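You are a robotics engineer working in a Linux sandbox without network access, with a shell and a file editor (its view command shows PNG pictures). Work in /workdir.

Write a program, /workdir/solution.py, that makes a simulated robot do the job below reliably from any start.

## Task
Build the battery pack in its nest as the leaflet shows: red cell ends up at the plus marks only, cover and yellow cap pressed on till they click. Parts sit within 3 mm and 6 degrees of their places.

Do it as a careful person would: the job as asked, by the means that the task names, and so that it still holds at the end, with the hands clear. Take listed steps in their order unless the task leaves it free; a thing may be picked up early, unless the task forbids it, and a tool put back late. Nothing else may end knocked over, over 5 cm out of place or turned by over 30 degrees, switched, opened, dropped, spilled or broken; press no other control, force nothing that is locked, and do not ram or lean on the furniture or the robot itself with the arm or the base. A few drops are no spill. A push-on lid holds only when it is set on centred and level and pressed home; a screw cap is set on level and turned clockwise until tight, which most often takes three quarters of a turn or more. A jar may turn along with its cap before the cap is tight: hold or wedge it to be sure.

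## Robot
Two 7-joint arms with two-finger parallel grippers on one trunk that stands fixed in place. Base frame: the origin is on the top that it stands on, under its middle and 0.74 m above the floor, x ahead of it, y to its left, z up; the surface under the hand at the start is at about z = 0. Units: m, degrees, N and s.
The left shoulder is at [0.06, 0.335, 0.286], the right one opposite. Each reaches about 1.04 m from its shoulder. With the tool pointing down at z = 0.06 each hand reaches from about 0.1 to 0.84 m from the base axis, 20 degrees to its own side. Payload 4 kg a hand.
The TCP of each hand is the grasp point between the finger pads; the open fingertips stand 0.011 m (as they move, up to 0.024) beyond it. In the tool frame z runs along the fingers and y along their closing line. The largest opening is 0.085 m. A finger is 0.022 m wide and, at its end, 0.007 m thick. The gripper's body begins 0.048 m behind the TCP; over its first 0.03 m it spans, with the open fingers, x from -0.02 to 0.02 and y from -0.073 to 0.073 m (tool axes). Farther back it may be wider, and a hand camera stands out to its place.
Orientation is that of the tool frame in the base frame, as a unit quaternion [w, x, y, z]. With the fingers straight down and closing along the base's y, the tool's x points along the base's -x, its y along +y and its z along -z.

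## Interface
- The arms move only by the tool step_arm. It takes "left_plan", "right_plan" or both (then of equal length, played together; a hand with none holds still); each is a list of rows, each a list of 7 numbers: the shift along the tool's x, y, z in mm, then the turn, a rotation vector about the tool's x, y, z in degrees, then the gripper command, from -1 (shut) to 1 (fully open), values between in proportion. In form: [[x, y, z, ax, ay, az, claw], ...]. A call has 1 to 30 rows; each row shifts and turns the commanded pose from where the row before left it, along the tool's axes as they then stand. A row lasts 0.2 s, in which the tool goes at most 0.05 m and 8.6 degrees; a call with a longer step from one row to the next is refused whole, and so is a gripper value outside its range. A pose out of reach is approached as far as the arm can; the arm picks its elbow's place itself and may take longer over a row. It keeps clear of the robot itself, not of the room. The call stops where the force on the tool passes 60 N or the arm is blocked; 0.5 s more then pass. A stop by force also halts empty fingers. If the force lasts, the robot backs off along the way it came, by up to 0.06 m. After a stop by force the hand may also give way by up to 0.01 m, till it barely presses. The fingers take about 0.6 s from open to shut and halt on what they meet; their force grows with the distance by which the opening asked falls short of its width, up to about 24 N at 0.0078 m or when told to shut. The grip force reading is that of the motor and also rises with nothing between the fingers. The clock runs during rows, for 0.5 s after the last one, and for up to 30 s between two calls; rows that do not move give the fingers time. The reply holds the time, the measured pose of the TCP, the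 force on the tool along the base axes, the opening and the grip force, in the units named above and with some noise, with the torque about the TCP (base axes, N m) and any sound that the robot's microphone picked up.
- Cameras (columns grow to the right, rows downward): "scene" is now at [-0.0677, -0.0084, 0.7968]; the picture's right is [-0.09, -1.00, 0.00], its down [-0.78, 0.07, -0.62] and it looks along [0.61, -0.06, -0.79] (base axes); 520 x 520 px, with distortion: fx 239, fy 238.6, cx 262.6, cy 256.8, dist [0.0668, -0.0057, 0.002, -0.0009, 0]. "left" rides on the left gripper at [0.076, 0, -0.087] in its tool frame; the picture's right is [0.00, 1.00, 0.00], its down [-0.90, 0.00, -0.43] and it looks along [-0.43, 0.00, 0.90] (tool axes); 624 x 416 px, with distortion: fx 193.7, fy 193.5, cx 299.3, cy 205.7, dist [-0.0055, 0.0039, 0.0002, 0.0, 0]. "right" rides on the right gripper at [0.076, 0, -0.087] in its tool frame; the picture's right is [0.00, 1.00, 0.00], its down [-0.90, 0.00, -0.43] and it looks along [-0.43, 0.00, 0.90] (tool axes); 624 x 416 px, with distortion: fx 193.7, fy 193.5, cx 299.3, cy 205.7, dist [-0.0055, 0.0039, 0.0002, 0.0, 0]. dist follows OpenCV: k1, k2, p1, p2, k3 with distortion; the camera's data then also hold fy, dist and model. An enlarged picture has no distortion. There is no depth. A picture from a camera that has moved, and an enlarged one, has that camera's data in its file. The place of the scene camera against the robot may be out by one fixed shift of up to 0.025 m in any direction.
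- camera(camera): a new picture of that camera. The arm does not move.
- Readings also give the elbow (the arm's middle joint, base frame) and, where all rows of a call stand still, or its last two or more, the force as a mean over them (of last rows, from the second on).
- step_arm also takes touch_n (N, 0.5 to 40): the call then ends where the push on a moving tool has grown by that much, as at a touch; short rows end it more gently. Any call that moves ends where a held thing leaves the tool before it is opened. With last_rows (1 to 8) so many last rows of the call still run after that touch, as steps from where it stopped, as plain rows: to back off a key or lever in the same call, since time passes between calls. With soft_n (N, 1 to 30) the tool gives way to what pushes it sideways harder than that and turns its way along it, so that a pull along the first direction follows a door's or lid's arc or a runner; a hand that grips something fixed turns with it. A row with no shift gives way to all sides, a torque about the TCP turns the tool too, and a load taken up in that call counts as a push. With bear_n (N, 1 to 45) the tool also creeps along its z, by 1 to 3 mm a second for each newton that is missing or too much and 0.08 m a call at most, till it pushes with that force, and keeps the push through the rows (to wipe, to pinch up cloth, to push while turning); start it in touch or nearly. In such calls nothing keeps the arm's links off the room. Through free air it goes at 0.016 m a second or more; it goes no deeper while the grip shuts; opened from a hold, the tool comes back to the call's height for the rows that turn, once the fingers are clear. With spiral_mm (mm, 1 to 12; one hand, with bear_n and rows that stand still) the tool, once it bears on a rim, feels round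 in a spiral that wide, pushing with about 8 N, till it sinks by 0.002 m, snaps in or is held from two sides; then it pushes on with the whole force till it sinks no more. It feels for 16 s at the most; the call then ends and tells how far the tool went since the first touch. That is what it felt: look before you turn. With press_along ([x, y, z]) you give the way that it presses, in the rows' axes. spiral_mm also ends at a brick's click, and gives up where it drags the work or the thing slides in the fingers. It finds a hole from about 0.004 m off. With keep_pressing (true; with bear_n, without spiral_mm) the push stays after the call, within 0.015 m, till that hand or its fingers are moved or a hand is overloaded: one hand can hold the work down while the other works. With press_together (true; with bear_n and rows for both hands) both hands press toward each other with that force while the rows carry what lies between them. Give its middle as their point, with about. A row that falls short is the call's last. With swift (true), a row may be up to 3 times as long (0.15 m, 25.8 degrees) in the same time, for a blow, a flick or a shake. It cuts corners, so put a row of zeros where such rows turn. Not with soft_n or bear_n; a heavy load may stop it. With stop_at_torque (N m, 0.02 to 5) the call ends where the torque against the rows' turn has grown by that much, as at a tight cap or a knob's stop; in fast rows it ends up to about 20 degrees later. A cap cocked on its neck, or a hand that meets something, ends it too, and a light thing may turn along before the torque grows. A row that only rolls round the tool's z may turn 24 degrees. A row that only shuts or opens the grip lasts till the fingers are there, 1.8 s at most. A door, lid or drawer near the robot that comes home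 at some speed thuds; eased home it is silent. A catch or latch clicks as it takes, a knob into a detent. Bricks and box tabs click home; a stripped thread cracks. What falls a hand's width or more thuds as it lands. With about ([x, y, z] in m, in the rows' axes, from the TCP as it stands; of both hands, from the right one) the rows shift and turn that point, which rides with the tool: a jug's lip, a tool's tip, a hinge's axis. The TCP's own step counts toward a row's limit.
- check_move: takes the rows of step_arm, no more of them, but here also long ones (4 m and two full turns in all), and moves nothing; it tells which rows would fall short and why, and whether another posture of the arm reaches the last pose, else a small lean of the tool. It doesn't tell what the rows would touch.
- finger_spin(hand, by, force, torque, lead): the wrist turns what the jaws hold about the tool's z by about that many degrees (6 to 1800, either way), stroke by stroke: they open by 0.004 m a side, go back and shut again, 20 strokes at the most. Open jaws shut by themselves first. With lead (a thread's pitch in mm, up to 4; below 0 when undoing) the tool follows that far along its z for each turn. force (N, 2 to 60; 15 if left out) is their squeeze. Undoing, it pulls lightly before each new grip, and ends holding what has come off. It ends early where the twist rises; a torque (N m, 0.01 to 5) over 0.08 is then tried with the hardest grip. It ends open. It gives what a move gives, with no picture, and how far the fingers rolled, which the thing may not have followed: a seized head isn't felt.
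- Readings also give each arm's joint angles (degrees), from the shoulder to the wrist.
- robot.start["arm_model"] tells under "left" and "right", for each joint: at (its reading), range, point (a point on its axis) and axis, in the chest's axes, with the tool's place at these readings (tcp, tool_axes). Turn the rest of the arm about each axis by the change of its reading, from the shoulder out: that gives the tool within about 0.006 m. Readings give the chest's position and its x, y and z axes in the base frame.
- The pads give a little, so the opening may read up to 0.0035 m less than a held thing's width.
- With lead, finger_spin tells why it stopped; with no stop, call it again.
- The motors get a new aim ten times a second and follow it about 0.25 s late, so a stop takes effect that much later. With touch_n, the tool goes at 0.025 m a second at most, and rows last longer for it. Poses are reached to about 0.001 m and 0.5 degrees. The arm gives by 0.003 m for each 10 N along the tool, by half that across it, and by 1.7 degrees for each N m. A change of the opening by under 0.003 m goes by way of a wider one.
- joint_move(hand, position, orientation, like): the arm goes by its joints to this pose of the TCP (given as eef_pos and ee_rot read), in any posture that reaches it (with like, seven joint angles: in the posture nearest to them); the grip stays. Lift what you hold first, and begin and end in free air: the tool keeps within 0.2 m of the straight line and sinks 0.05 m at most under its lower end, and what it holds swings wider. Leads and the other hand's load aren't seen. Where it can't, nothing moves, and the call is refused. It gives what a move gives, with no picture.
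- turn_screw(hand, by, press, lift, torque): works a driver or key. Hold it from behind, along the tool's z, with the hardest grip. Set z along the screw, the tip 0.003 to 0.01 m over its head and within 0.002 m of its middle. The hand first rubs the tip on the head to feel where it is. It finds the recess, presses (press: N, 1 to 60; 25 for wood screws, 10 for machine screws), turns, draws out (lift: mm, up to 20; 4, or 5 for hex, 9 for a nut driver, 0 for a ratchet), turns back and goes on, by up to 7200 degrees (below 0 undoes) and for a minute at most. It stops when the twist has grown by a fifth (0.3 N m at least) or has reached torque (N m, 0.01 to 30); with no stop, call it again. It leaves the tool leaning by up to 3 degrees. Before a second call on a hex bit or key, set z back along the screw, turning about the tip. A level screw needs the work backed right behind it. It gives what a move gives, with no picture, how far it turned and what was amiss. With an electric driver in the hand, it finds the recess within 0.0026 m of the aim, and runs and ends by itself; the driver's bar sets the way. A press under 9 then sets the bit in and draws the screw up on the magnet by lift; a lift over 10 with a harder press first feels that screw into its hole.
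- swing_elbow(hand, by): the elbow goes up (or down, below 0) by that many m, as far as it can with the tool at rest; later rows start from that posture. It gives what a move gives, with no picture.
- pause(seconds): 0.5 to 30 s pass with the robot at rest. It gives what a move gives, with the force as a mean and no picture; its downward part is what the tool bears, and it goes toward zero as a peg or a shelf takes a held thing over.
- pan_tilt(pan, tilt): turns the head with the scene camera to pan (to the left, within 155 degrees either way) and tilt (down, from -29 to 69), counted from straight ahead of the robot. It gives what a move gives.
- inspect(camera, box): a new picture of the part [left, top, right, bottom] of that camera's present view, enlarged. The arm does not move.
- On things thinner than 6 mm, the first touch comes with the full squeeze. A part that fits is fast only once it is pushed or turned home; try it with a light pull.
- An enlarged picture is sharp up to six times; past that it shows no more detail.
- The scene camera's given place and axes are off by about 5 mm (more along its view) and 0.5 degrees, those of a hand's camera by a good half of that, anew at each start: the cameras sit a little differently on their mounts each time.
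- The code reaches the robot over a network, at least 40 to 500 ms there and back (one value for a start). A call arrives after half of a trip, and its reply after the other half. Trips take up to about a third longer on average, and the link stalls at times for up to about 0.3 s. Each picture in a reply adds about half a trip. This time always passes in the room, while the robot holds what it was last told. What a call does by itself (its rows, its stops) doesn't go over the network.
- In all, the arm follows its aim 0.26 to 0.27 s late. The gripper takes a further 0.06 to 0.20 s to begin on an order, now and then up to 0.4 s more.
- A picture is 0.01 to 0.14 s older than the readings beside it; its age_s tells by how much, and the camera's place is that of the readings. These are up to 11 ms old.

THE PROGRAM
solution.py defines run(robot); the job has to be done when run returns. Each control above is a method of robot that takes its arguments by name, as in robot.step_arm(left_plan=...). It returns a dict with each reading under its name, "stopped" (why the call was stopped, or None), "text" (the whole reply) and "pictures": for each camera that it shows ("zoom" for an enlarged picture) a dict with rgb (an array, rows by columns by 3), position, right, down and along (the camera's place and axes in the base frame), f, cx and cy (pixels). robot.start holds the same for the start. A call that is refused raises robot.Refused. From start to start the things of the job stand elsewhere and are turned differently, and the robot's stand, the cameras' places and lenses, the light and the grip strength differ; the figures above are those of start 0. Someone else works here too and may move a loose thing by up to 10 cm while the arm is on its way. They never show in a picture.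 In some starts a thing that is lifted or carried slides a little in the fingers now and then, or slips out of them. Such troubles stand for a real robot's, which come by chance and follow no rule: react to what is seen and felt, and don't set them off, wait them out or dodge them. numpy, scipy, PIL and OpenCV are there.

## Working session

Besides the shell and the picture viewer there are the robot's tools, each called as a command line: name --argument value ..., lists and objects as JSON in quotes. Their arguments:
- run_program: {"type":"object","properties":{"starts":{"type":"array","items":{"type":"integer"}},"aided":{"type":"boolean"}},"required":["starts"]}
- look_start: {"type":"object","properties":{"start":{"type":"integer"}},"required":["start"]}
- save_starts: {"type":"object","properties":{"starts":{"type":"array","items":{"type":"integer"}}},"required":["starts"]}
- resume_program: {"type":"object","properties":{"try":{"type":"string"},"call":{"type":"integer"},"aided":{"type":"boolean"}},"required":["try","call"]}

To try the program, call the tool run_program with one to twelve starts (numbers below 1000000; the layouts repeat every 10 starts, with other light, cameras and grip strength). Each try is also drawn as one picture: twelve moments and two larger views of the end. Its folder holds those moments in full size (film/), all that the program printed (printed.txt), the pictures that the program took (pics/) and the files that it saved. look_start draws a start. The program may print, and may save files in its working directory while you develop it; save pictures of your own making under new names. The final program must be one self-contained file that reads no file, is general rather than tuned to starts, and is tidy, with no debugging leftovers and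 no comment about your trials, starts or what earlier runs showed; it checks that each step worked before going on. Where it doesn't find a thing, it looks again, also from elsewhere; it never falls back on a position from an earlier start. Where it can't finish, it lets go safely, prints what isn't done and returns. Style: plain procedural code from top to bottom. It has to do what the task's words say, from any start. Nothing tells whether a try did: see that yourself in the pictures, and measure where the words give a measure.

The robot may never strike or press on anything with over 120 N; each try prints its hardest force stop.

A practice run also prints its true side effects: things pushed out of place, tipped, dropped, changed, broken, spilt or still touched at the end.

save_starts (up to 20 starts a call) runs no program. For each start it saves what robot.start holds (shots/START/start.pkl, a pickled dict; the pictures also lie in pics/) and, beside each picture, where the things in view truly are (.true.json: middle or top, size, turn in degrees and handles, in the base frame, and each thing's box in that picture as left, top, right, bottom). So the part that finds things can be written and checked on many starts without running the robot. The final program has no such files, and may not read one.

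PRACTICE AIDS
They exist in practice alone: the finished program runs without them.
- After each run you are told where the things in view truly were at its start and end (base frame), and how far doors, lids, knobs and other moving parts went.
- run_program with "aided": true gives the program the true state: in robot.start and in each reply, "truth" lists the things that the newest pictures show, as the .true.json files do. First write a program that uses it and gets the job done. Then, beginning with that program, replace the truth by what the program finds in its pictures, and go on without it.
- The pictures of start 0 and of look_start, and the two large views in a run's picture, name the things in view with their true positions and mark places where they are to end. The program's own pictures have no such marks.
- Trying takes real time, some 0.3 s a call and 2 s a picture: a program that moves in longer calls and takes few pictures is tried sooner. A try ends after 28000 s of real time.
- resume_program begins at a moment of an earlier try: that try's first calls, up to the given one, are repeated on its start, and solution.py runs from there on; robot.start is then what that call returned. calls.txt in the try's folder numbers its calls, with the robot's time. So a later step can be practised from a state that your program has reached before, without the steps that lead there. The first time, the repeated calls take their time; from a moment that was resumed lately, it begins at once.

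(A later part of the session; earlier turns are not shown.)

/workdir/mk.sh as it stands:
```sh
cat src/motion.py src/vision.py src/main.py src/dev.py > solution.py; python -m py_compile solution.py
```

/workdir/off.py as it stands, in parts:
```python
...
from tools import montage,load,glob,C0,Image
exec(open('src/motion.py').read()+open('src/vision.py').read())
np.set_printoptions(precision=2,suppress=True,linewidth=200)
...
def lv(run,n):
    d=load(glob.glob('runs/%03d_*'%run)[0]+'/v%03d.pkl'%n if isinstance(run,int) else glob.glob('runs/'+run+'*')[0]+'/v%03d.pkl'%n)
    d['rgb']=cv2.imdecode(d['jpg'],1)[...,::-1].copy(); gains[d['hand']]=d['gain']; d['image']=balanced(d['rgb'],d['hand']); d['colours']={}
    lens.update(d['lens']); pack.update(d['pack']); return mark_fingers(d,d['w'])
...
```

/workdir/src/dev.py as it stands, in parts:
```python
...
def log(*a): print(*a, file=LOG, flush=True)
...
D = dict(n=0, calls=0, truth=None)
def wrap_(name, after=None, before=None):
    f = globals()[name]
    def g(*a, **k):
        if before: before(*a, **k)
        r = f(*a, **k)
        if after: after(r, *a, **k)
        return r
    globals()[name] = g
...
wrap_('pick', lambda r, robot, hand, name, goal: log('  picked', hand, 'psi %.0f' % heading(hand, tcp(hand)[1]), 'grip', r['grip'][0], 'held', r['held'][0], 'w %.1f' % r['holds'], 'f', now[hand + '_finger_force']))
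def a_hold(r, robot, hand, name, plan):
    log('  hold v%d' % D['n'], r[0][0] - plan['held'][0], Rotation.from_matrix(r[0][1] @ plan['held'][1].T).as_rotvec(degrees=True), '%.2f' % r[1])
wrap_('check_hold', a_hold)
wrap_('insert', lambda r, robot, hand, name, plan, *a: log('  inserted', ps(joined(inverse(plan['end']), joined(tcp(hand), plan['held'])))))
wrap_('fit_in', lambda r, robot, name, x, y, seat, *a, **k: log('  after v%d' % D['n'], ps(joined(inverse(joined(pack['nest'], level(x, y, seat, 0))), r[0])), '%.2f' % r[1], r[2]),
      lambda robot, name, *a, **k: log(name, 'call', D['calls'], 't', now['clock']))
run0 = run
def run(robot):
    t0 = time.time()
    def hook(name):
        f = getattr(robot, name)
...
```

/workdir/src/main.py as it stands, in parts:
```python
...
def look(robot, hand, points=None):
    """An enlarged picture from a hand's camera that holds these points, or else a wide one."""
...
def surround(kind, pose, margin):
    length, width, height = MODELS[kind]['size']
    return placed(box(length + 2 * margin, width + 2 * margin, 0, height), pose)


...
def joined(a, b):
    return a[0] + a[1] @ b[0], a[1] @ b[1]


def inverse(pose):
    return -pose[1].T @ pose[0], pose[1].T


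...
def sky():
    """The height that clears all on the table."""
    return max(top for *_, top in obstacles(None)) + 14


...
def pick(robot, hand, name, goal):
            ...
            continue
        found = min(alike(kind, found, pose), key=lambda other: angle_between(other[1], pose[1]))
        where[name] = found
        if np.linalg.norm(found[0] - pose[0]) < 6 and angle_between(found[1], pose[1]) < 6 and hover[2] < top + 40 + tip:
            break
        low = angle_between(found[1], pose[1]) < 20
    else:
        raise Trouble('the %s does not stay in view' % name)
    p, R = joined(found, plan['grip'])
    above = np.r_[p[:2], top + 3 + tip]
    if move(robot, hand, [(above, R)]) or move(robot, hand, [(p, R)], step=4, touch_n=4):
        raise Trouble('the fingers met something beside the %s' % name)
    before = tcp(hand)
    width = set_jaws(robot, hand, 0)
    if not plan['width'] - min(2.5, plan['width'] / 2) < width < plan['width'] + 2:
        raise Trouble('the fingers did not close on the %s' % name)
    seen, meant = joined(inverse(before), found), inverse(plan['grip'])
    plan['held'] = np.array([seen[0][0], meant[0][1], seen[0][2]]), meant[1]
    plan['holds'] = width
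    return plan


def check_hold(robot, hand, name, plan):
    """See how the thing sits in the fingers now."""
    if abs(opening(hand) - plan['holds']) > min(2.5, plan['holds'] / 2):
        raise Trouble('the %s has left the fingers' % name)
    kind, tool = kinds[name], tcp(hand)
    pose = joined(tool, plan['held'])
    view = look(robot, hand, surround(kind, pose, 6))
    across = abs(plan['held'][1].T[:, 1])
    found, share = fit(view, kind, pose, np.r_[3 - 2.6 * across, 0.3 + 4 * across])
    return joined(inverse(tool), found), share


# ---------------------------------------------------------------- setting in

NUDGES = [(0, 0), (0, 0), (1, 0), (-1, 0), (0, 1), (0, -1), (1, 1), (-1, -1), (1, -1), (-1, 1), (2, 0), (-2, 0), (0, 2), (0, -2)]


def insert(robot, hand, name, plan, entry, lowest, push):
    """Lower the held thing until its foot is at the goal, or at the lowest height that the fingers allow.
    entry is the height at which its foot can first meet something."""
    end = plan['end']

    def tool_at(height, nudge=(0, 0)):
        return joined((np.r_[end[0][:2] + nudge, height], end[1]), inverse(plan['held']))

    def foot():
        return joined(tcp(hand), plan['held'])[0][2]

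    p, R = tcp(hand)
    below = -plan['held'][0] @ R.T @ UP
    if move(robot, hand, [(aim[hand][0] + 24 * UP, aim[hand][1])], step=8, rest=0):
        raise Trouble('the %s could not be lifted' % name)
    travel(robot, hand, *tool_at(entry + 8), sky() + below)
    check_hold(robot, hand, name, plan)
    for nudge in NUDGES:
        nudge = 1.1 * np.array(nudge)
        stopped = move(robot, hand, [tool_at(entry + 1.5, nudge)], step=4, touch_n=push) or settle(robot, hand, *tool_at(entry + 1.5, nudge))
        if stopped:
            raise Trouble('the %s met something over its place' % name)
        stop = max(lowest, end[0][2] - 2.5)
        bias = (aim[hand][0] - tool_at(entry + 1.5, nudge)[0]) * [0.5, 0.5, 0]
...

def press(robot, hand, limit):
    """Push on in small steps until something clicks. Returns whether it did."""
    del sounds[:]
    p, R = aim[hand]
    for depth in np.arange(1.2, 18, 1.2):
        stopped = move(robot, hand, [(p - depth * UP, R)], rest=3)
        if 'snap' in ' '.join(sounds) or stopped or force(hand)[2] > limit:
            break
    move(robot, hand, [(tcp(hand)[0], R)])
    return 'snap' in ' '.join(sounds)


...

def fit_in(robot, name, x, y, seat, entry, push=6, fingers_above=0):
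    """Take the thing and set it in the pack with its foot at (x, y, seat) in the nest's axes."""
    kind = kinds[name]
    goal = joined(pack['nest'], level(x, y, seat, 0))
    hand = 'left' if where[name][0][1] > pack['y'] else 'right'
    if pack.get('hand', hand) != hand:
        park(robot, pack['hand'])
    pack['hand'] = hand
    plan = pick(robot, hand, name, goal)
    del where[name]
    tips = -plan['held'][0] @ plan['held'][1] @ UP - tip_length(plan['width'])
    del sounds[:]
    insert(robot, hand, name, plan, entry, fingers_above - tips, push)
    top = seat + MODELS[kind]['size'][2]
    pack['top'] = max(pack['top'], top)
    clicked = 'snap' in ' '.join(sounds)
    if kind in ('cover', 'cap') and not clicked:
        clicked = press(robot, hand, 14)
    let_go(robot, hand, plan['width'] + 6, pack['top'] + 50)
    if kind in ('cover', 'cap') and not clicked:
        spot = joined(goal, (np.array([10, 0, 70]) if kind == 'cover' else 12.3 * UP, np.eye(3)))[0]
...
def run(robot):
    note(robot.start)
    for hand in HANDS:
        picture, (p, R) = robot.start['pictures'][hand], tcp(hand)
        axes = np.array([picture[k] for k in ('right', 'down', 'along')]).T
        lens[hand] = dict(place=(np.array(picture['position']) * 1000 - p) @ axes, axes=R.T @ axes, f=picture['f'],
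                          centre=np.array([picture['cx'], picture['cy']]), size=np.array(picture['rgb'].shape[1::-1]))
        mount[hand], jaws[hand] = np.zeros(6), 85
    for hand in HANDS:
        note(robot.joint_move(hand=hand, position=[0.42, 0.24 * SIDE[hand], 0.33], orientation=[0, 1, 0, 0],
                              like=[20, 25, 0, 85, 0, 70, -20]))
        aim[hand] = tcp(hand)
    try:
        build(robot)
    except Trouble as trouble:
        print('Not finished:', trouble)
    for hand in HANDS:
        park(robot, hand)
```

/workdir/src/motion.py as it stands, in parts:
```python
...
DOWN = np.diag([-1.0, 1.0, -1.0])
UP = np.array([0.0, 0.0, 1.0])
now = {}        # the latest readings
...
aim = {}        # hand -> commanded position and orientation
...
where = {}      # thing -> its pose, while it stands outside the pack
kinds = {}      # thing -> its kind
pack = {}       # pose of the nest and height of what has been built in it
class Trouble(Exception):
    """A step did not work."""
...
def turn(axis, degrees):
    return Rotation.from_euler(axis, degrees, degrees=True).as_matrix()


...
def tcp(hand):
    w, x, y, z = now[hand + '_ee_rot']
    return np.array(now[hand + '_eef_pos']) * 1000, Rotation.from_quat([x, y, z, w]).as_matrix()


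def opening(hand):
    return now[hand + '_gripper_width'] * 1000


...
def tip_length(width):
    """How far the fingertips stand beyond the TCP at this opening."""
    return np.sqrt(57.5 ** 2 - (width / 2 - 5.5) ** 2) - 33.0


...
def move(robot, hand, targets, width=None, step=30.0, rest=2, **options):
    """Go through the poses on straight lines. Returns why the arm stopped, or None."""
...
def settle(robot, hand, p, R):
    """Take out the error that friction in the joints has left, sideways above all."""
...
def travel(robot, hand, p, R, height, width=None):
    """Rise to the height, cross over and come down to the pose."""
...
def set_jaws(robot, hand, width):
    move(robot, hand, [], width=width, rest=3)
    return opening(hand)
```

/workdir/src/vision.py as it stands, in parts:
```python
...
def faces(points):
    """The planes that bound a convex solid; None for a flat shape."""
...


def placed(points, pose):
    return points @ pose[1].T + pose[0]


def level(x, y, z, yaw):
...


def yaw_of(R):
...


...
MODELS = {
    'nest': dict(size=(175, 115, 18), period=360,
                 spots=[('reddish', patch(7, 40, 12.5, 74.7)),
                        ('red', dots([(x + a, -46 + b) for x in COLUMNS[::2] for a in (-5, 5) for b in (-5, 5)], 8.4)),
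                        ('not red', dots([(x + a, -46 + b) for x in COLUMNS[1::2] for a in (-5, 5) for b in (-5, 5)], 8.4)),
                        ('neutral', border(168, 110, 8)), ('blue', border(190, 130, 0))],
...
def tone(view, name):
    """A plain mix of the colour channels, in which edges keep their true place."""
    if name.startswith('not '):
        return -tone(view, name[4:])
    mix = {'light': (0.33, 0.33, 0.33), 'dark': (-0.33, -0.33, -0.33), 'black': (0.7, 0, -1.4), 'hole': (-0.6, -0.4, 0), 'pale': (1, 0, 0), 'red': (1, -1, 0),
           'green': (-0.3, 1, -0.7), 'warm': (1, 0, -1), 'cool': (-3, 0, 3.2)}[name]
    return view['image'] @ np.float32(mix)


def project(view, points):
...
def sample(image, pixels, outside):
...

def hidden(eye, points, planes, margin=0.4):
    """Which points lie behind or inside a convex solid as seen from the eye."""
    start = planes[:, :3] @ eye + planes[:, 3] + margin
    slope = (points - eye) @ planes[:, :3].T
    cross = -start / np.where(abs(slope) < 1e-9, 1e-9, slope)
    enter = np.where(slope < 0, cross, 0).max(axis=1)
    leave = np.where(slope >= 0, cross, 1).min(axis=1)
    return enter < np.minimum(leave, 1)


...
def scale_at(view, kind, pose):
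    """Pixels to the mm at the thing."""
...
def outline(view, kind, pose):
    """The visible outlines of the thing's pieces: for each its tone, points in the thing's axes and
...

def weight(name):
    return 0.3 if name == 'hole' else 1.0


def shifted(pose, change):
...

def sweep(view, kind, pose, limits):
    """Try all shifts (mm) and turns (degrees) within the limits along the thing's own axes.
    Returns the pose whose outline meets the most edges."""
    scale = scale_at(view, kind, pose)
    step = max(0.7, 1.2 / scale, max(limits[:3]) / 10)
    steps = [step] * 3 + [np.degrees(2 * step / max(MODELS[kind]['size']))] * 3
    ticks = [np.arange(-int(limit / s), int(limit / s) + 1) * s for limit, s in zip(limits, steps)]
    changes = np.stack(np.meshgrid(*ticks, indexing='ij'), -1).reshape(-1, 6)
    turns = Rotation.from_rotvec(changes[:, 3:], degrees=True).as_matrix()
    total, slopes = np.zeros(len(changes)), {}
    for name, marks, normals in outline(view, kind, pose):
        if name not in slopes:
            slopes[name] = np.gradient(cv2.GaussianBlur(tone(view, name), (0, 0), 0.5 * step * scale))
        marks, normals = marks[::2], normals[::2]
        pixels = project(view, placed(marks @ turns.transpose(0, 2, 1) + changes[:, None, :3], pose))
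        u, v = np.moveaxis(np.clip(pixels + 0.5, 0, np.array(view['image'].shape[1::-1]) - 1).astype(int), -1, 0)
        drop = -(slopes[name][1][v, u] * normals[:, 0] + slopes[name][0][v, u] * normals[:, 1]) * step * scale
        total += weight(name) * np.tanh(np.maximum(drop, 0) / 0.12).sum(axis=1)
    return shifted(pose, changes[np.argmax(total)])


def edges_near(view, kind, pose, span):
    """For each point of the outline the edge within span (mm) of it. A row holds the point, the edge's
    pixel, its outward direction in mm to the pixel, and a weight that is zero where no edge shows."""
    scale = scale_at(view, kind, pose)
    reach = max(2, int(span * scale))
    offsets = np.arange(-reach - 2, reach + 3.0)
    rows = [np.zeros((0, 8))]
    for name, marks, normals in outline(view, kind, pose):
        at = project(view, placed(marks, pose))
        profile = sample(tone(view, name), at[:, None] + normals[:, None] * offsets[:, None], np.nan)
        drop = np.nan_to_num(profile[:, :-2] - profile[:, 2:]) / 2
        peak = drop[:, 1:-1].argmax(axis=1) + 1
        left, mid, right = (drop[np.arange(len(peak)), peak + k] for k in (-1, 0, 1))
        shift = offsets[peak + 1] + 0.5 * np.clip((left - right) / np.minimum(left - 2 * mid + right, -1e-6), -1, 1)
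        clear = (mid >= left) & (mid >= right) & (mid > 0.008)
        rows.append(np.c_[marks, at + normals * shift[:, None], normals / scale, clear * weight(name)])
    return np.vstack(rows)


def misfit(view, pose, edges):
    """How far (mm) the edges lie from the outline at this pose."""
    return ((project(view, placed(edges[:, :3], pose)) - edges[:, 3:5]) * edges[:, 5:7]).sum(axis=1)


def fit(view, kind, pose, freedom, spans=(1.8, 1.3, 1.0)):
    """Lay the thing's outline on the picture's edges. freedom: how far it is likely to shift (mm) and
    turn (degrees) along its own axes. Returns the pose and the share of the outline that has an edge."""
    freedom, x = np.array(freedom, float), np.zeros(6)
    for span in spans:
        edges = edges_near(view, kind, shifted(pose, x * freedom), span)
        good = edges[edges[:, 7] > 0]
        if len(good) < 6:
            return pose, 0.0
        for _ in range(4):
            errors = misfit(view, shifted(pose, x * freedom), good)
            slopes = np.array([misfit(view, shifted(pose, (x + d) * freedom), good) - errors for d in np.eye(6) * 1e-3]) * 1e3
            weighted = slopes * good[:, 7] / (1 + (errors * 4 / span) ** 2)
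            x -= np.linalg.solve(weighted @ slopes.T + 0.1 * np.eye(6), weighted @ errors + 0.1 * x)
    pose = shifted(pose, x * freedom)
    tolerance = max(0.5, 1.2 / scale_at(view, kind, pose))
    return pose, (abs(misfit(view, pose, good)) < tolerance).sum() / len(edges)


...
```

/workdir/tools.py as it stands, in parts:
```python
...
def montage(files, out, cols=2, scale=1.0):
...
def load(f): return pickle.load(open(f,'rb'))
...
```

View /workdir/tmp/m.png

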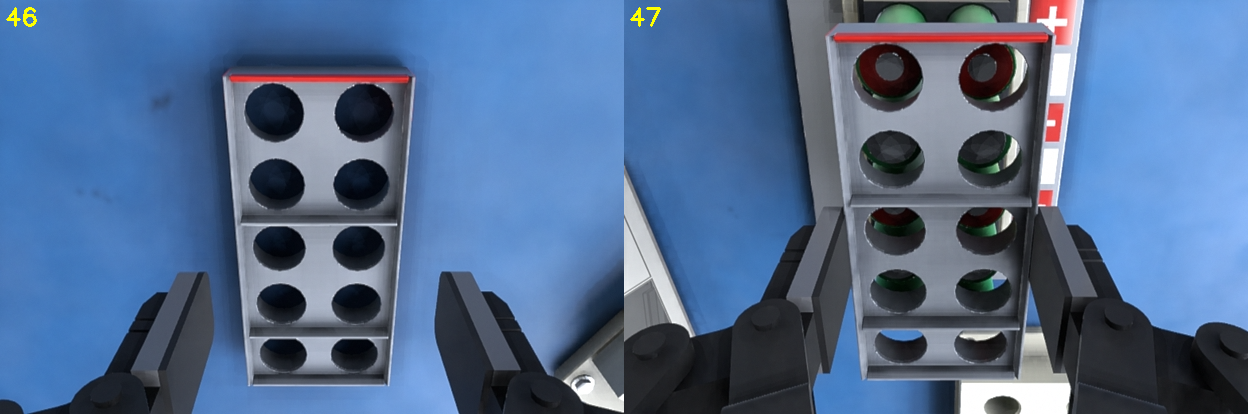

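View /workdir/runs/017_start13/film.png

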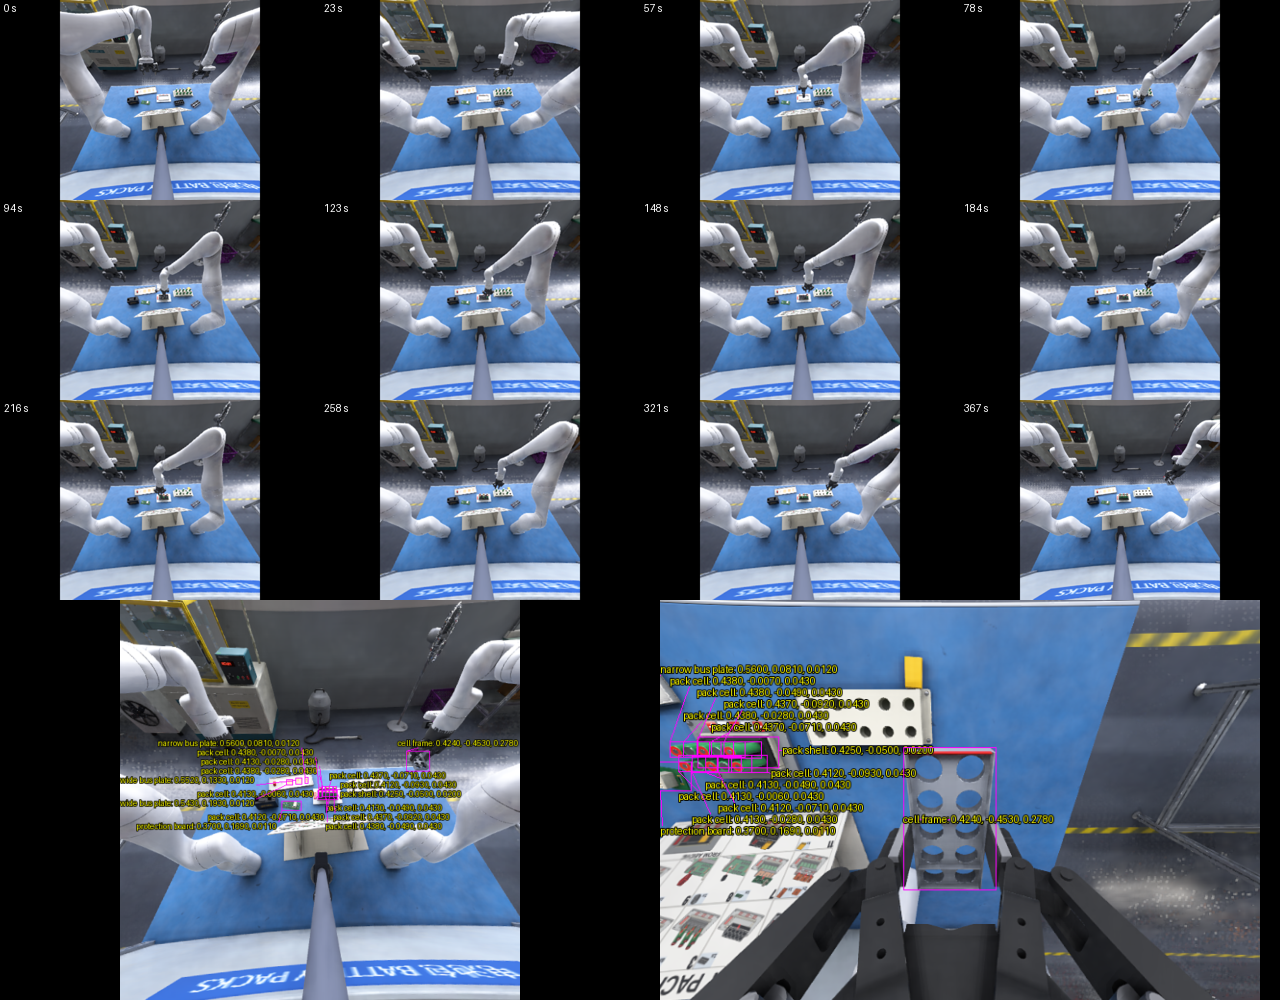

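```bash
cd /workdir && cat > tmp/a.py <<'E'
exec(open('off.py').read())
ims=[]
for n in [15,48,65,71]:
    v=lv('017_start11',n); ims.append(v['rgb'])
montage(ims,'tmp/m.png',2,1.2)
E
python tmp/a.py; python - <<'E'
import json,glob
f=sorted(glob.glob('/workdir/shots/*/pics/*left*.true.json'))[0]
d=json.load(open(f)); print(json.dumps(d)[:900])
E
cat fd2.py | head -40
```

```text
{"time_s": 0.0, "things": [{"name": "pack shell", "centre": [0.387, -0.227, 0.012], "size": [0.113, 0.056, 0.024], "yaw": 84.0, "tilt": 0, "foot_top_z": [0.0, 0.024], "box": [51, 105, 139, 146]}, {"name": "pack cell", "centre": [0.462, -0.216, 0.039], "size": [0.018, 0.018, 0.065], "yaw": 90.0, "tilt": 0, "foot_top_z": [0.006, 0.071], "box": [85, 164, 121, 181]}, {"name": "pack cell", "centre": [0.462, -0.3, 0.039], "size": [0.018, 0.018, 0.065], "yaw": 90.0, "tilt": 0, "foot_top_z": [0.006, 0.071], "box": [34, 164, 75, 181]}, {"name": "pack cell", "centre": [0.462, -0.258, 0.039], "size": [0.018, 0.018, 0.065], "yaw": 90.0, "tilt": 180, "foot_top_z": [0.006, 0.071], "box": [59, 164, 98, 181]}, {"name": "pack cell", "centre": [0.462, -0.342, 0.039], "size": [0.018, 0.018, 0.065], "yaw": 90.0, "tilt": 180, "foot_top_z": [0.006, 0.071], "box": [7, 164, 53, 181]}, {"name": "pack cell", "cen
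from fitdims import *
cam=np.load('tmp/cam.npy')
def P(n,h,ys):
    fs=['runs/009_start0/%s_%d.pkl'%(n,k) for k in range(3)]+['runs/006_start0/%s_%d_%d.pkl'%(n,y,k) for y in ys for k in (0,1)]
    return [camf(L(f,h),cam) for f in fs]
def shell(z,d,pv,u1,v1,u2,v2,z2):
    it=[(disc(d,z,z,(i-2)*21.5,s*pv),'dark') for i in range(5) for s in(-1,1)]
    a=box(u1,v1,z2,z); b=box(u2,v2,0,z2)
    return it+[(a,'noblue'),(b,'noblue')],[b] if 0 else []
def shell2(z,d,pv):
    return [(disc(d,z,z,(i-2)*21.5,s*pv),'dark') for i in range(5) for s in(-1,1)],[]
def shell3(u1,v1,z,u2,v2,z2):
    a=box(u1,v1,z2,z); b=box(u2,v2,0,z2)
    return [(a,'noblue'),(b,'noblue')],[a,b]
S=P('shell','right',(0,))
fit(S,shell2,[387,-227,84],dict(z=23.5,d=20.5,pv=12.5),'shell')
fit(S,shell3,[387,-227,84],dict(u1=107,v1=50,z=24,u2=113,v2=56,z2=19),'shell3',rngs=(1.2,1,.7))
def frame(z,d,pv,u,v,h):
    return [(disc(d,z,z,(i-2)*21.5,s*pv),'dark') for i in range(5) for s in(-1,1)]+[(box(u,v,0,h),'warm')],[]
fit(P('frame','right',(0,-90)),frame,[355,-433,55],dict(z=12,d=16,pv=12.5,u=108,v=50,h=16),'frame')
def board(u,v,t,su,sv,cu,cv,cc,h,pd,pc,ph,ku):
    c=np.r_[box(cu,cv,t,h-2,cc,0,1.5),box(cu-3,cv-3,h,h,cc,0,1)]; p=np.r_[disc(pd,t,ph-2,pc),disc(pd-3,ph,ph,pc)]
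    return [(box(u,v,0,t),'green'),(c,'r'),(p,'r'),(box(12,10,t,t+1.5,ku),'-g')]+[(box(7,3.2,t,t+.2,s,k*9.3),'red') for s in(-43,-10.75,32.25) for k in(-1,1)],[c,p]
fit(P('board','left',(0,90)),board,[400,163,76],dict(u=104,v=49,t=1.6,su=4.3,sv=15,cu=16,cv=32,cc=-26.9,h=22,pd=6.5,pc=43,ph=11,ku=10),'board')
def plate(u,v,z): return [(box(u,v,4,z,0,0,1.7),'warm')],[]
fit(P('plates','left',(0,90)),plate,[524,86,86],dict(u=17,v=45,z=5),'pn')
fit(P('plates','left',(0,90)),plate,[528,138,86],dict(u=39,v=45,z=5),'pw')
def cover(u,v,h,w1,v1,c1,z1,w2,v2,c2):
    return [(box(u,v,0,h),'noblue'),(box(w1,v1,z1,z1,c1),'dark'),(box(w2,v2,h,h,c2),'dark')],[]
fit(P('cover','left',(0,90)),cover,[391.5,315.5,85],dict(u=113,v=56,h=69.5,w1=20,v1=36,c1=-25.5,z1=73,w2=19.5,v2=30,c2=43),'cover',rngs=(4,2.5,1.5,1,.7))
def cap(u,v,h): return [(np.r_[box(u,v,0,h-1),box(u-2,v-2,h,h)],'warm')],[]
fit(P('cap','right',(0,)),cap,[560.5,-456,72],dict(u=28.5,v=44.5,h=11),'cap',rngs=(4,2.5,1.5,1,.7))
def button(u,v,h,ch,eu,ev,ez):
    a=np.r_[box(u,v,4,h-3),box(u-ch,v-ch,h,h)]; b=box(eu,ev,4,ez)
    return [(a,'red'),(b,'red')],[a,b]
fit(P('spring','left',(0,90)),button,[538.5,289,86],dict(u=15,v=25,h=26,ch=3,eu=12,ev=36,ez=6.5),'button',rngs=(3,2.5,1.5,1,.7))
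def spring(d,h): return [(disc(d,4,h),'dark')],[]
fit(P('spring','left',(0,90)),spring,[535.5,249,86],dict(d=10.4,h=18),'spring',rngs=(2,1.5,1,.7))
def cell(d,z): return [(disc(d,z,z,u,v),'red') for u,v in((84,23),(0,23),(-84,23),(42,-23),(-42,-23),(-84,-23))],[]
fit(P('cells','right',(0,)),cell,[485,-300,90],dict(d=15.5,z=71),'cell')
```

View /workdir/tmp/m.png

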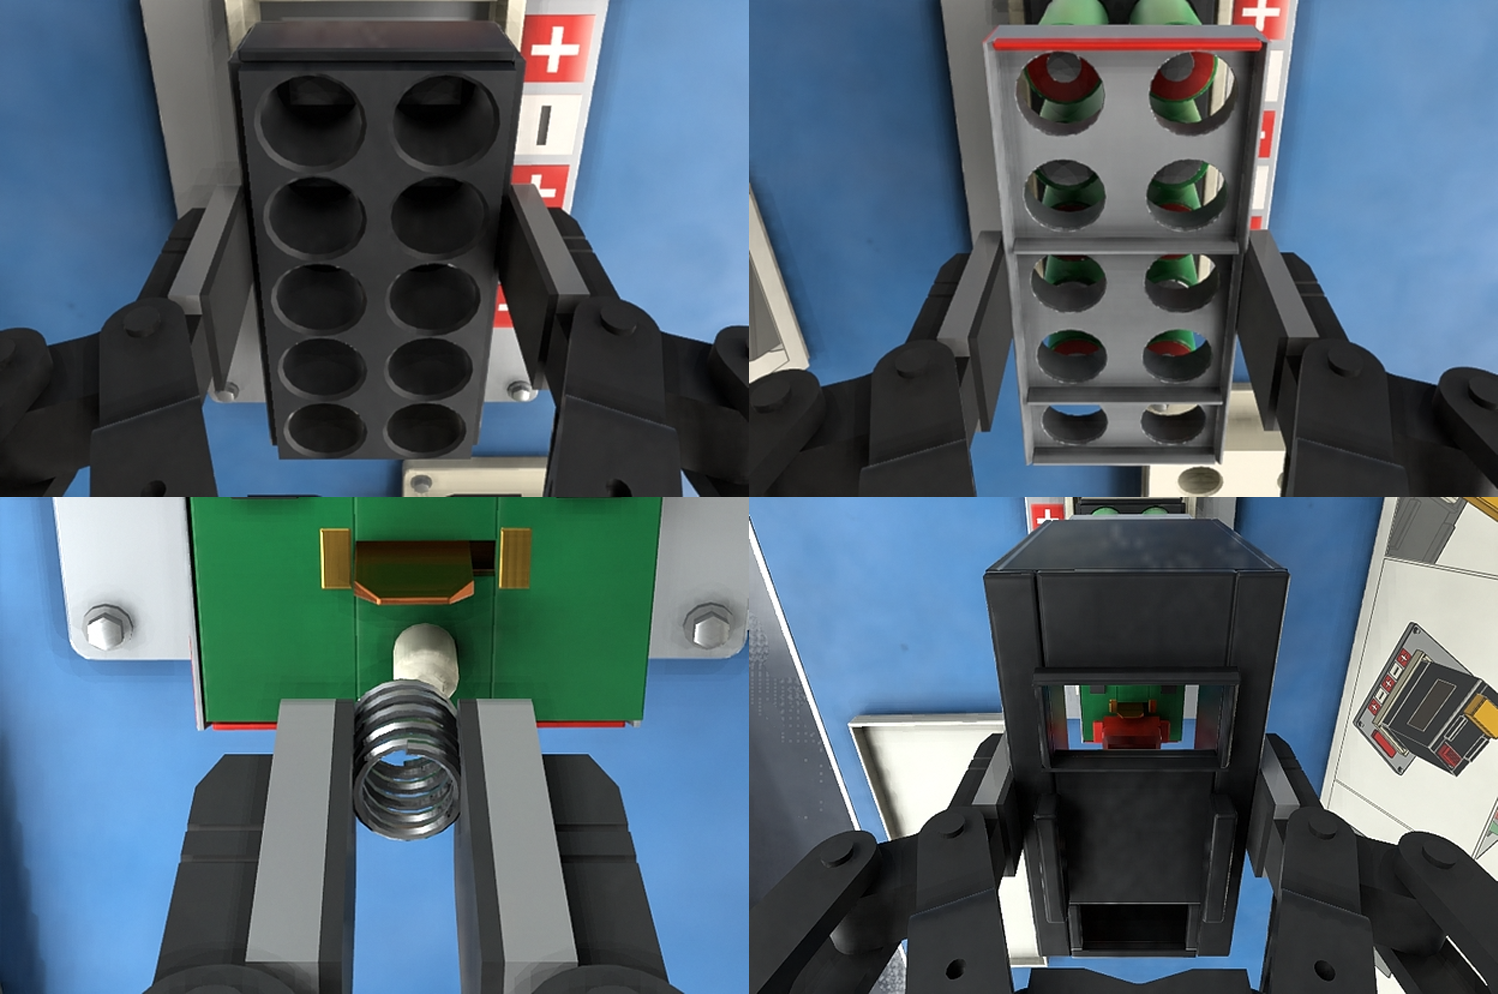

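```bash
cd /workdir && python - <<'E'
s=open('src/vision.py').read()
s=s.replace('''    mix = {'light': (0.33, 0.33, 0.33),''','''    if name == 'shade':
        return 0.5 * np.log(view['image'].mean(axis=2) + 0.08)
    mix = {'light': (0.33, 0.33, 0.33),''')
s=s.replace('''def hidden(eye, points, planes, margin=0.4):
    """Which points lie behind or inside a convex solid as seen from the eye."""
    start = planes[:, :3] @ eye + planes[:, 3] + margin
    slope = (points - eye) @ planes[:, :3].T
    cross = -start / np.where(abs(slope) < 1e-9, 1e-9, slope)
    enter = np.where(slope < 0, cross, 0).max(axis=1)
    leave = np.where(slope >= 0, cross, 1).min(axis=1)
    return enter < np.minimum(leave, 1)
''','''def entry(eye, points, planes, margin):
    """Which part of the way from the eye to each point lies before a convex solid; 1 if it is not in the way."""
    start = planes[:, :3] @ eye + planes[:, 3] + margin
    slope = (points - eye) @ planes[:, :3].T
    cross = -start / np.where(abs(slope) < 1e-9, 1e-9, slope)
    enter = np.where(slope < 0, cross, 0).max(axis=1)
    leave = np.where(slope >= 0, cross, 1).min(axis=1)
    return np.where(enter < np.minimum(leave, 1), enter, 1)


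def hidden(eye, points, planes, margin=0.4):
    return entry(eye, points, planes, margin) < 1
''')
s=s.replace('''def weight(name):''','''def learn(view, kind, pose):
    """All edges that this picture shows on the thing, in the form of an outline."""
    solids = [planes for planes in (faces(points) for _, points in MODELS[kind]['edges']) if planes is not None]
    eye = (view['eye'] - pose[0]) @ pose[1]
    free = cv2.erode((~view['covered']).astype(np.uint8), np.ones((5, 5), np.uint8), borderValue=0) > 0
    lines = []
    for name in ('shade', MODELS[kind]['edges'][0][0]):
        image = tone(view, name).astype(np.float32)
        dy, dx = np.gradient(image)
        v, u = np.nonzero(free & (cv2.Canny((dx * 2000).astype(np.int16), (dy * 2000).astype(np.int16), 25, 45, L2gradient=True) > 0))
        normals = -np.c_[dx[v, u], dy[v, u]] / np.hypot(dx[v, u], dy[v, u])[:, None]
        at = np.c_[u, v] + normals * steepest(image, np.c_[u, v], normals, 1)[0][:, None]
        far = eye + 400 * np.c_[(at - view['centre']) / view['f'], np.ones(len(at))] @ view['axes'].T @ pose[1]
        depth = np.min([entry(eye, far, planes, -0.5) for planes in solids], axis=0)
        on = np.flatnonzero(depth < 1)
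        on = on[np.random.default_rng(0).permutation(len(on))[:400]]
        if len(on):
            lines.append((name, eye + depth[on, None] * (far[on] - eye), normals[on]))
    return lines


def steepest(image, at, normals, reach):
    """Where the image falls most steeply along each normal (pixels), and whether that is a clear edge."""
    offsets = np.arange(-reach - 2, reach + 3.0)
    profile = sample(image, at[:, None] + normals[:, None] * offsets[:, None], np.nan)
    drop = np.nan_to_num(profile[:, :-2] - profile[:, 2:]) / 2
    peak = drop[:, 1:-1].argmax(axis=1) + 1
    left, mid, right = (drop[np.arange(len(peak)), peak + k] for k in (-1, 0, 1))
    shift = offsets[peak + 1] + 0.5 * np.clip((left - right) / np.minimum(left - 2 * mid + right, -1e-6), -1, 1)
    return shift, (mid >= left) & (mid >= right) & (mid > 0.008)


def weight(name):''')
s=s.replace("def sweep(view, kind, pose, limits):","def sweep(view, kind, pose, limits, learnt=None):")
s=s.replace("""    for name, marks, normals in outline(view, kind, pose):
        if name not in slopes""","""    for name, marks, normals in learnt or outline(view, kind, pose):
        if name not in slopes""")
a=s.index("def edges_near"); b=s.index("def misfit")
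s=s[:a]+'''def edges_near(view, kind, pose, span, learnt=None):
    """For each point of the outline the edge within span (mm) of it. A row holds the point, the edge's
    pixel, its outward direction in mm to the pixel, and a weight that is zero where no edge shows."""
    scale = scale_at(view, kind, pose)
    rows = [np.zeros((0, 8))]
    for name, marks, normals in learnt or outline(view, kind, pose):
        at = project(view, placed(marks, pose))
        shift, clear = steepest(tone(view, name), at, normals, max(2, int(span * scale)))
        rows.append(np.c_[marks, at + normals * shift[:, None], normals / scale, clear * weight(name)])
    return np.vstack(rows)


'''+s[b:]
s=s.replace("def fit(view, kind, pose, freedom, spans=(1.8, 1.3, 1.0)):","def fit(view, kind, pose, freedom, learnt=None):")
s=s.replace("""    for span in spans:
        edges = edges_near(view, kind, shifted(pose, x * freedom), span)""","""    for span in (1.0, 0.7, 0.5) if learnt else (1.8, 1.3, 1.0):
        edges = edges_near(view, kind, shifted(pose, x * freedom), span, learnt)""")
open('src/vision.py','w').write(s)
E
sed -i 's/def insert(robot, hand, name, plan, entry, lowest, push):/def insert(robot, hand, name, plan, rim, lowest, push):/; s/tool_at(entry/tool_at(rim/g; s/    entry is the height/    rim is the height/; s/seat, entry, push=6/seat, rim, push=6/; s/plan, entry, fingers_above/plan, rim, fingers_above/' src/main.py; grep -n "entry" src/main.py
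cat > tmp/a.py <<'E'
exec(open('off.py').read())
import re
def pairs(run):
    out=[];L=open('runs/%s/log.txt'%run).read().split('\n')
    for l in L:
        m=re.match(r'  locate v(\d+) ([a-z ]+) \[(.*?)\]\[(.*?)\]',l)
        if m: last=(int(m[1]),m[2],level(*np.array(m[3].split(),float),float(m[4].split()[2])))
        m=re.match(r'  picked .* grip \[(.*?)\] held \[(.*?)\]',l)
        if m: held=np.array(m[2].split(),float)
        m=re.match(r'  hold v(\d+)',l)
        if m: out.append((last,held,int(m[1])))
    return out
for run in ('017_start11','017_start13'):
  for (n,kind,pose),held,m in pairs(run):
    if 'cell' in kind and n>20: continue
    a,b=lv(run,n),lv(run,m)
    R=a['tool'][1].T@pose[1]; yaw=round(yaw_of(R@DOWN)/90)*90; R=turn('z',yaw)@DOWN
    if not MODELS[kind]['period']: pose=pose[0],a['tool'][1]@R
    t=time.time(); L=learn(a,kind,pose); P=joined(b['tool'],(held,R))
    ax=abs(R.T[:,1]); lim=np.r_[9*(1-ax),10*ax]
    s=sweep(b,kind,P,lim,L); f,sh=fit(b,kind,s,np.r_[3-2.6*ax,.3+4*ax],L); h=joined(inverse(b['tool']),f)
    print(kind,[len(l[1]) for l in L],h[0]-held,Rotation.from_matrix(h[1]@R.T).as_rotvec(degrees=True),'%.2f %.1fs'%(sh,time.time()-t))
E
python tmp/a.py
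```

```text
shell [400, 400] [-0.19  0.16  0.51] [ 0.05 -0.02  0.27] 0.73 0.4s
plus cell [400, 400] [ 1.22  0.22 -0.38] [-0.07  0.73 -0.  ] 0.66 0.2s
plus cell [400, 400] [ 0.29  0.62 -0.01] [-0.55  0.1   0.02] 0.69 0.2s
frame [400, 400] [ 0.08 -0.64  1.16] [-0.08  0.09  0.01] 0.66 0.3s
narrow plate [400, 400] [-0.84  0.22 -0.3 ] [ 0.44 -1.89 -0.08] 0.53 0.1s
wide plate [400, 400] [-0.22  0.09  0.48] [-0.06  0.08 -0.08] 0.65 0.1s
wide plate [400, 400] [-0.28  0.21  0.25] [-0.27 -0.04 -0.13] 0.64 0.1s
board [400, 400] [-0.31  0.16  0.41] [-0.07 -0.08  0.07] 0.68 0.3s
spring [400, 400] [-1.13  0.25  0.8 ] [0.05 0.6  0.07] 0.81 0.1s
button [400, 400] [ 0.04  0.11 -0.17] [-0.19  0.38  0.21] 0.68 0.1s
cover [400, 400] [-0.28  0.01  0.63] [ 0.15 -0.11  0.16] 0.59 0.4s
cap [400, 400] [-2.26  0.09  3.25] [-0.21  0.65  0.14] 0.68 0.1s
shell [400, 400] [-0.27  0.01  0.33] [0.17 0.08 0.19] 0.75 0.3s
plus cell [400, 400] [ 1.15  0.72 -0.53] [-1.2   0.91  0.14] 0.67 0.2s
plus cell [400, 400] [ 3.41 -0.02 -1.57] [0.06 2.12 0.01] 0.65 0.2s
frame [400, 400] [ 0.13 -0.61  5.75] [-0.   -0.19 -0.1 ] 0.70 0.3s
```

```bash
cd /workdir && python - <<'E'
s=open('src/main.py').read()
a=s.index("    p, R = joined(found, plan['grip'])\n    above"); b=s.index("def press(")
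s=s[:a]+'''    p, R = joined(found, plan['grip'])
    above = np.r_[p[:2], top + 3 + tip]
    if move(robot, hand, [(above, R)]) or move(robot, hand, [(p, R)], step=4, touch_n=4):
        raise Trouble('the fingers met something beside the %s' % name)
    before = tcp(hand)
    width = set_jaws(robot, hand, 0)
    if not plan['width'] - min(2.5, plan['width'] / 2) < width < plan['width'] + 2:
        raise Trouble('the fingers did not close on the %s' % name)
    seen, meant = joined(inverse(before), found), inverse(plan['grip'])
    plan.update(held=(np.array([seen[0][0], meant[0][1], seen[0][2]]), meant[1]), holds=width, origin=found)
    pose = joined(tcp(hand), plan['held'])
    plan['learnt'] = learn(look(robot, hand, surround(kind, pose, 10)), kind, pose)
    return plan


def holding(hand, plan):
    return abs(opening(hand) - plan['holds']) < min(2.5, plan['holds'] / 2)


def check_hold(robot, hand, name, plan):
    """See how the thing sits in the fingers now. Returns whether it has slid."""
    if not holding(hand, plan):
        raise Trouble('the %s has left the fingers' % name)
    kind, tool = kinds[name], tcp(hand)
    pose = joined(tool, plan['held'])
    view = look(robot, hand, surround(kind, pose, 10))
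    across = abs(plan['held'][1][1])
    freedom = np.r_[3 - 2.8 * across, 0.2 + 4 * across]
    starts = pose, sweep(view, kind, pose, np.r_[10 * (1 - across), 14 * across], plan['learnt'])
    found, share = max((fit(view, kind, start, freedom, plan['learnt']) for start in starts), key=lambda result: result[1])
    corners = surround(kind, pose, 0)
    slid = np.linalg.norm(placed(corners, joined(found, inverse(pose))) - corners, axis=1).max() > 0.8
    plan['last'] = joined(inverse(tool), found), share, plan['held']
    if slid:
        plan['held'] = joined(inverse(tool), found)
    return slid


# ---------------------------------------------------------------- setting in

NUDGES = [(0, 0), (0, 0), (1, 0), (-1, 0), (0, 1), (0, -1), (1, 1), (-1, -1), (1, -1), (-1, 1), (2, 0), (-2, 0), (0, 2), (0, -2)]


def insert(robot, hand, name, plan, end, rim, push, fingers_above):
    """Lower the held thing until its foot is at the end pose, or as low as the fingers may go.
    rim is the height at which its foot can first meet something."""
    def tool_at(height, nudge=(0, 0)):
        return joined((np.r_[end[0][:2] + nudge, height], end[1]), inverse(plan['held']))

    def foot():
        return joined(tcp(hand), plan['held'])[0][2]

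    below = tcp(hand)[0][2] - foot()
    if move(robot, hand, [(aim[hand][0] + 24 * UP, aim[hand][1])], step=8, rest=0):
        raise Trouble('the %s could not be lifted' % name)
    travel(robot, hand, *tool_at(rim + 14), sky() + below + 6)
    nudges = list(NUDGES)
    for _ in range(20):
        if check_hold(robot, hand, name, plan):
            nudges = list(NUDGES)
        if not nudges:
            break
        nudge = 1.1 * np.array(nudges.pop(0))
        p, R = tool_at(rim + 1.5, nudge)
        if not (move(robot, hand, [(p + 3 * UP, R), (p, R)], step=4, touch_n=push) or settle(robot, hand, p, R)):
            bias = (aim[hand][0] - p) * [0.5, 0.5, 0]
            tips = (p + tip_length(plan['holds']) * R[:, 2])[2] - 11 * abs(R[2, 0]) - (rim + 1.5)
            lowest = fingers_above - tips
            p, R = tool_at(max(lowest, end[0][2] - 2.5), nudge)
            move(robot, hand, [(p + bias, R)], step=3, touch_n=push)
            if holding(hand, plan) and foot() < max(lowest, end[0][2]) + 1.6:
                return
        if not holding(hand, plan):
            raise Trouble('the %s has left the fingers' % name)
        move(robot, hand, [(aim[hand][0] + max(rim + 10 - foot(), 5) * UP, aim[hand][1])], step=8)
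    raise Trouble('the %s does not go in' % name)


'''+s[b:]
s=s.replace('''    tips = -plan['held'][0] @ plan['held'][1] @ UP - tip_length(plan['width'])
''','')
s=s.replace("insert(robot, hand, name, plan, rim, fingers_above - tips, push)","insert(robot, hand, name, plan, plan['end'], rim, push, fingers_above)")
s=s.replace('''    except Trouble as trouble:
        print('Not finished:', trouble)
''','''    except Trouble as trouble:
        print('Not finished:', trouble)
        move(robot, pack['hand'], [(aim[pack['hand']][0] + 60 * UP, aim[pack['hand']][1])], rest=8)
        look(robot, pack['hand'])
''')
open('src/main.py','w').write(s)
s=open('src/dev.py').read()
a=s.index("def a_hold"); b=s.index("wrap_('check_hold'")
s=s[:a]+'''def a_hold(r, robot, hand, name, plan):
    h, share, old = plan['last']
    t = ''
    if D['truth']:
        c = joined(joined(tcp(hand), h), (UP * MODELS[kinds[name]]['size'][2] / 2, np.eye(3)))[0]
        T = D['truth']['things'] if isinstance(D['truth'], dict) else D['truth']
        if T:
            q = min(T, key=lambda q: np.linalg.norm(np.array(q['centre']) * 1000 - c)); t = 'truth-est %s tilt %s' % (np.array(q['centre']) * 1000 - c, q.get('tilt'))
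    log('  hold v%d' % D['n'], h[0] - old[0], Rotation.from_matrix(h[1] @ old[1].T).as_rotvec(degrees=True), '%.2f' % share, 'SLID' if r else '', t)
'''+s[b:]
open('src/dev.py','w').write(s)
E
sh mk.sh
```

```text
(no output)
```

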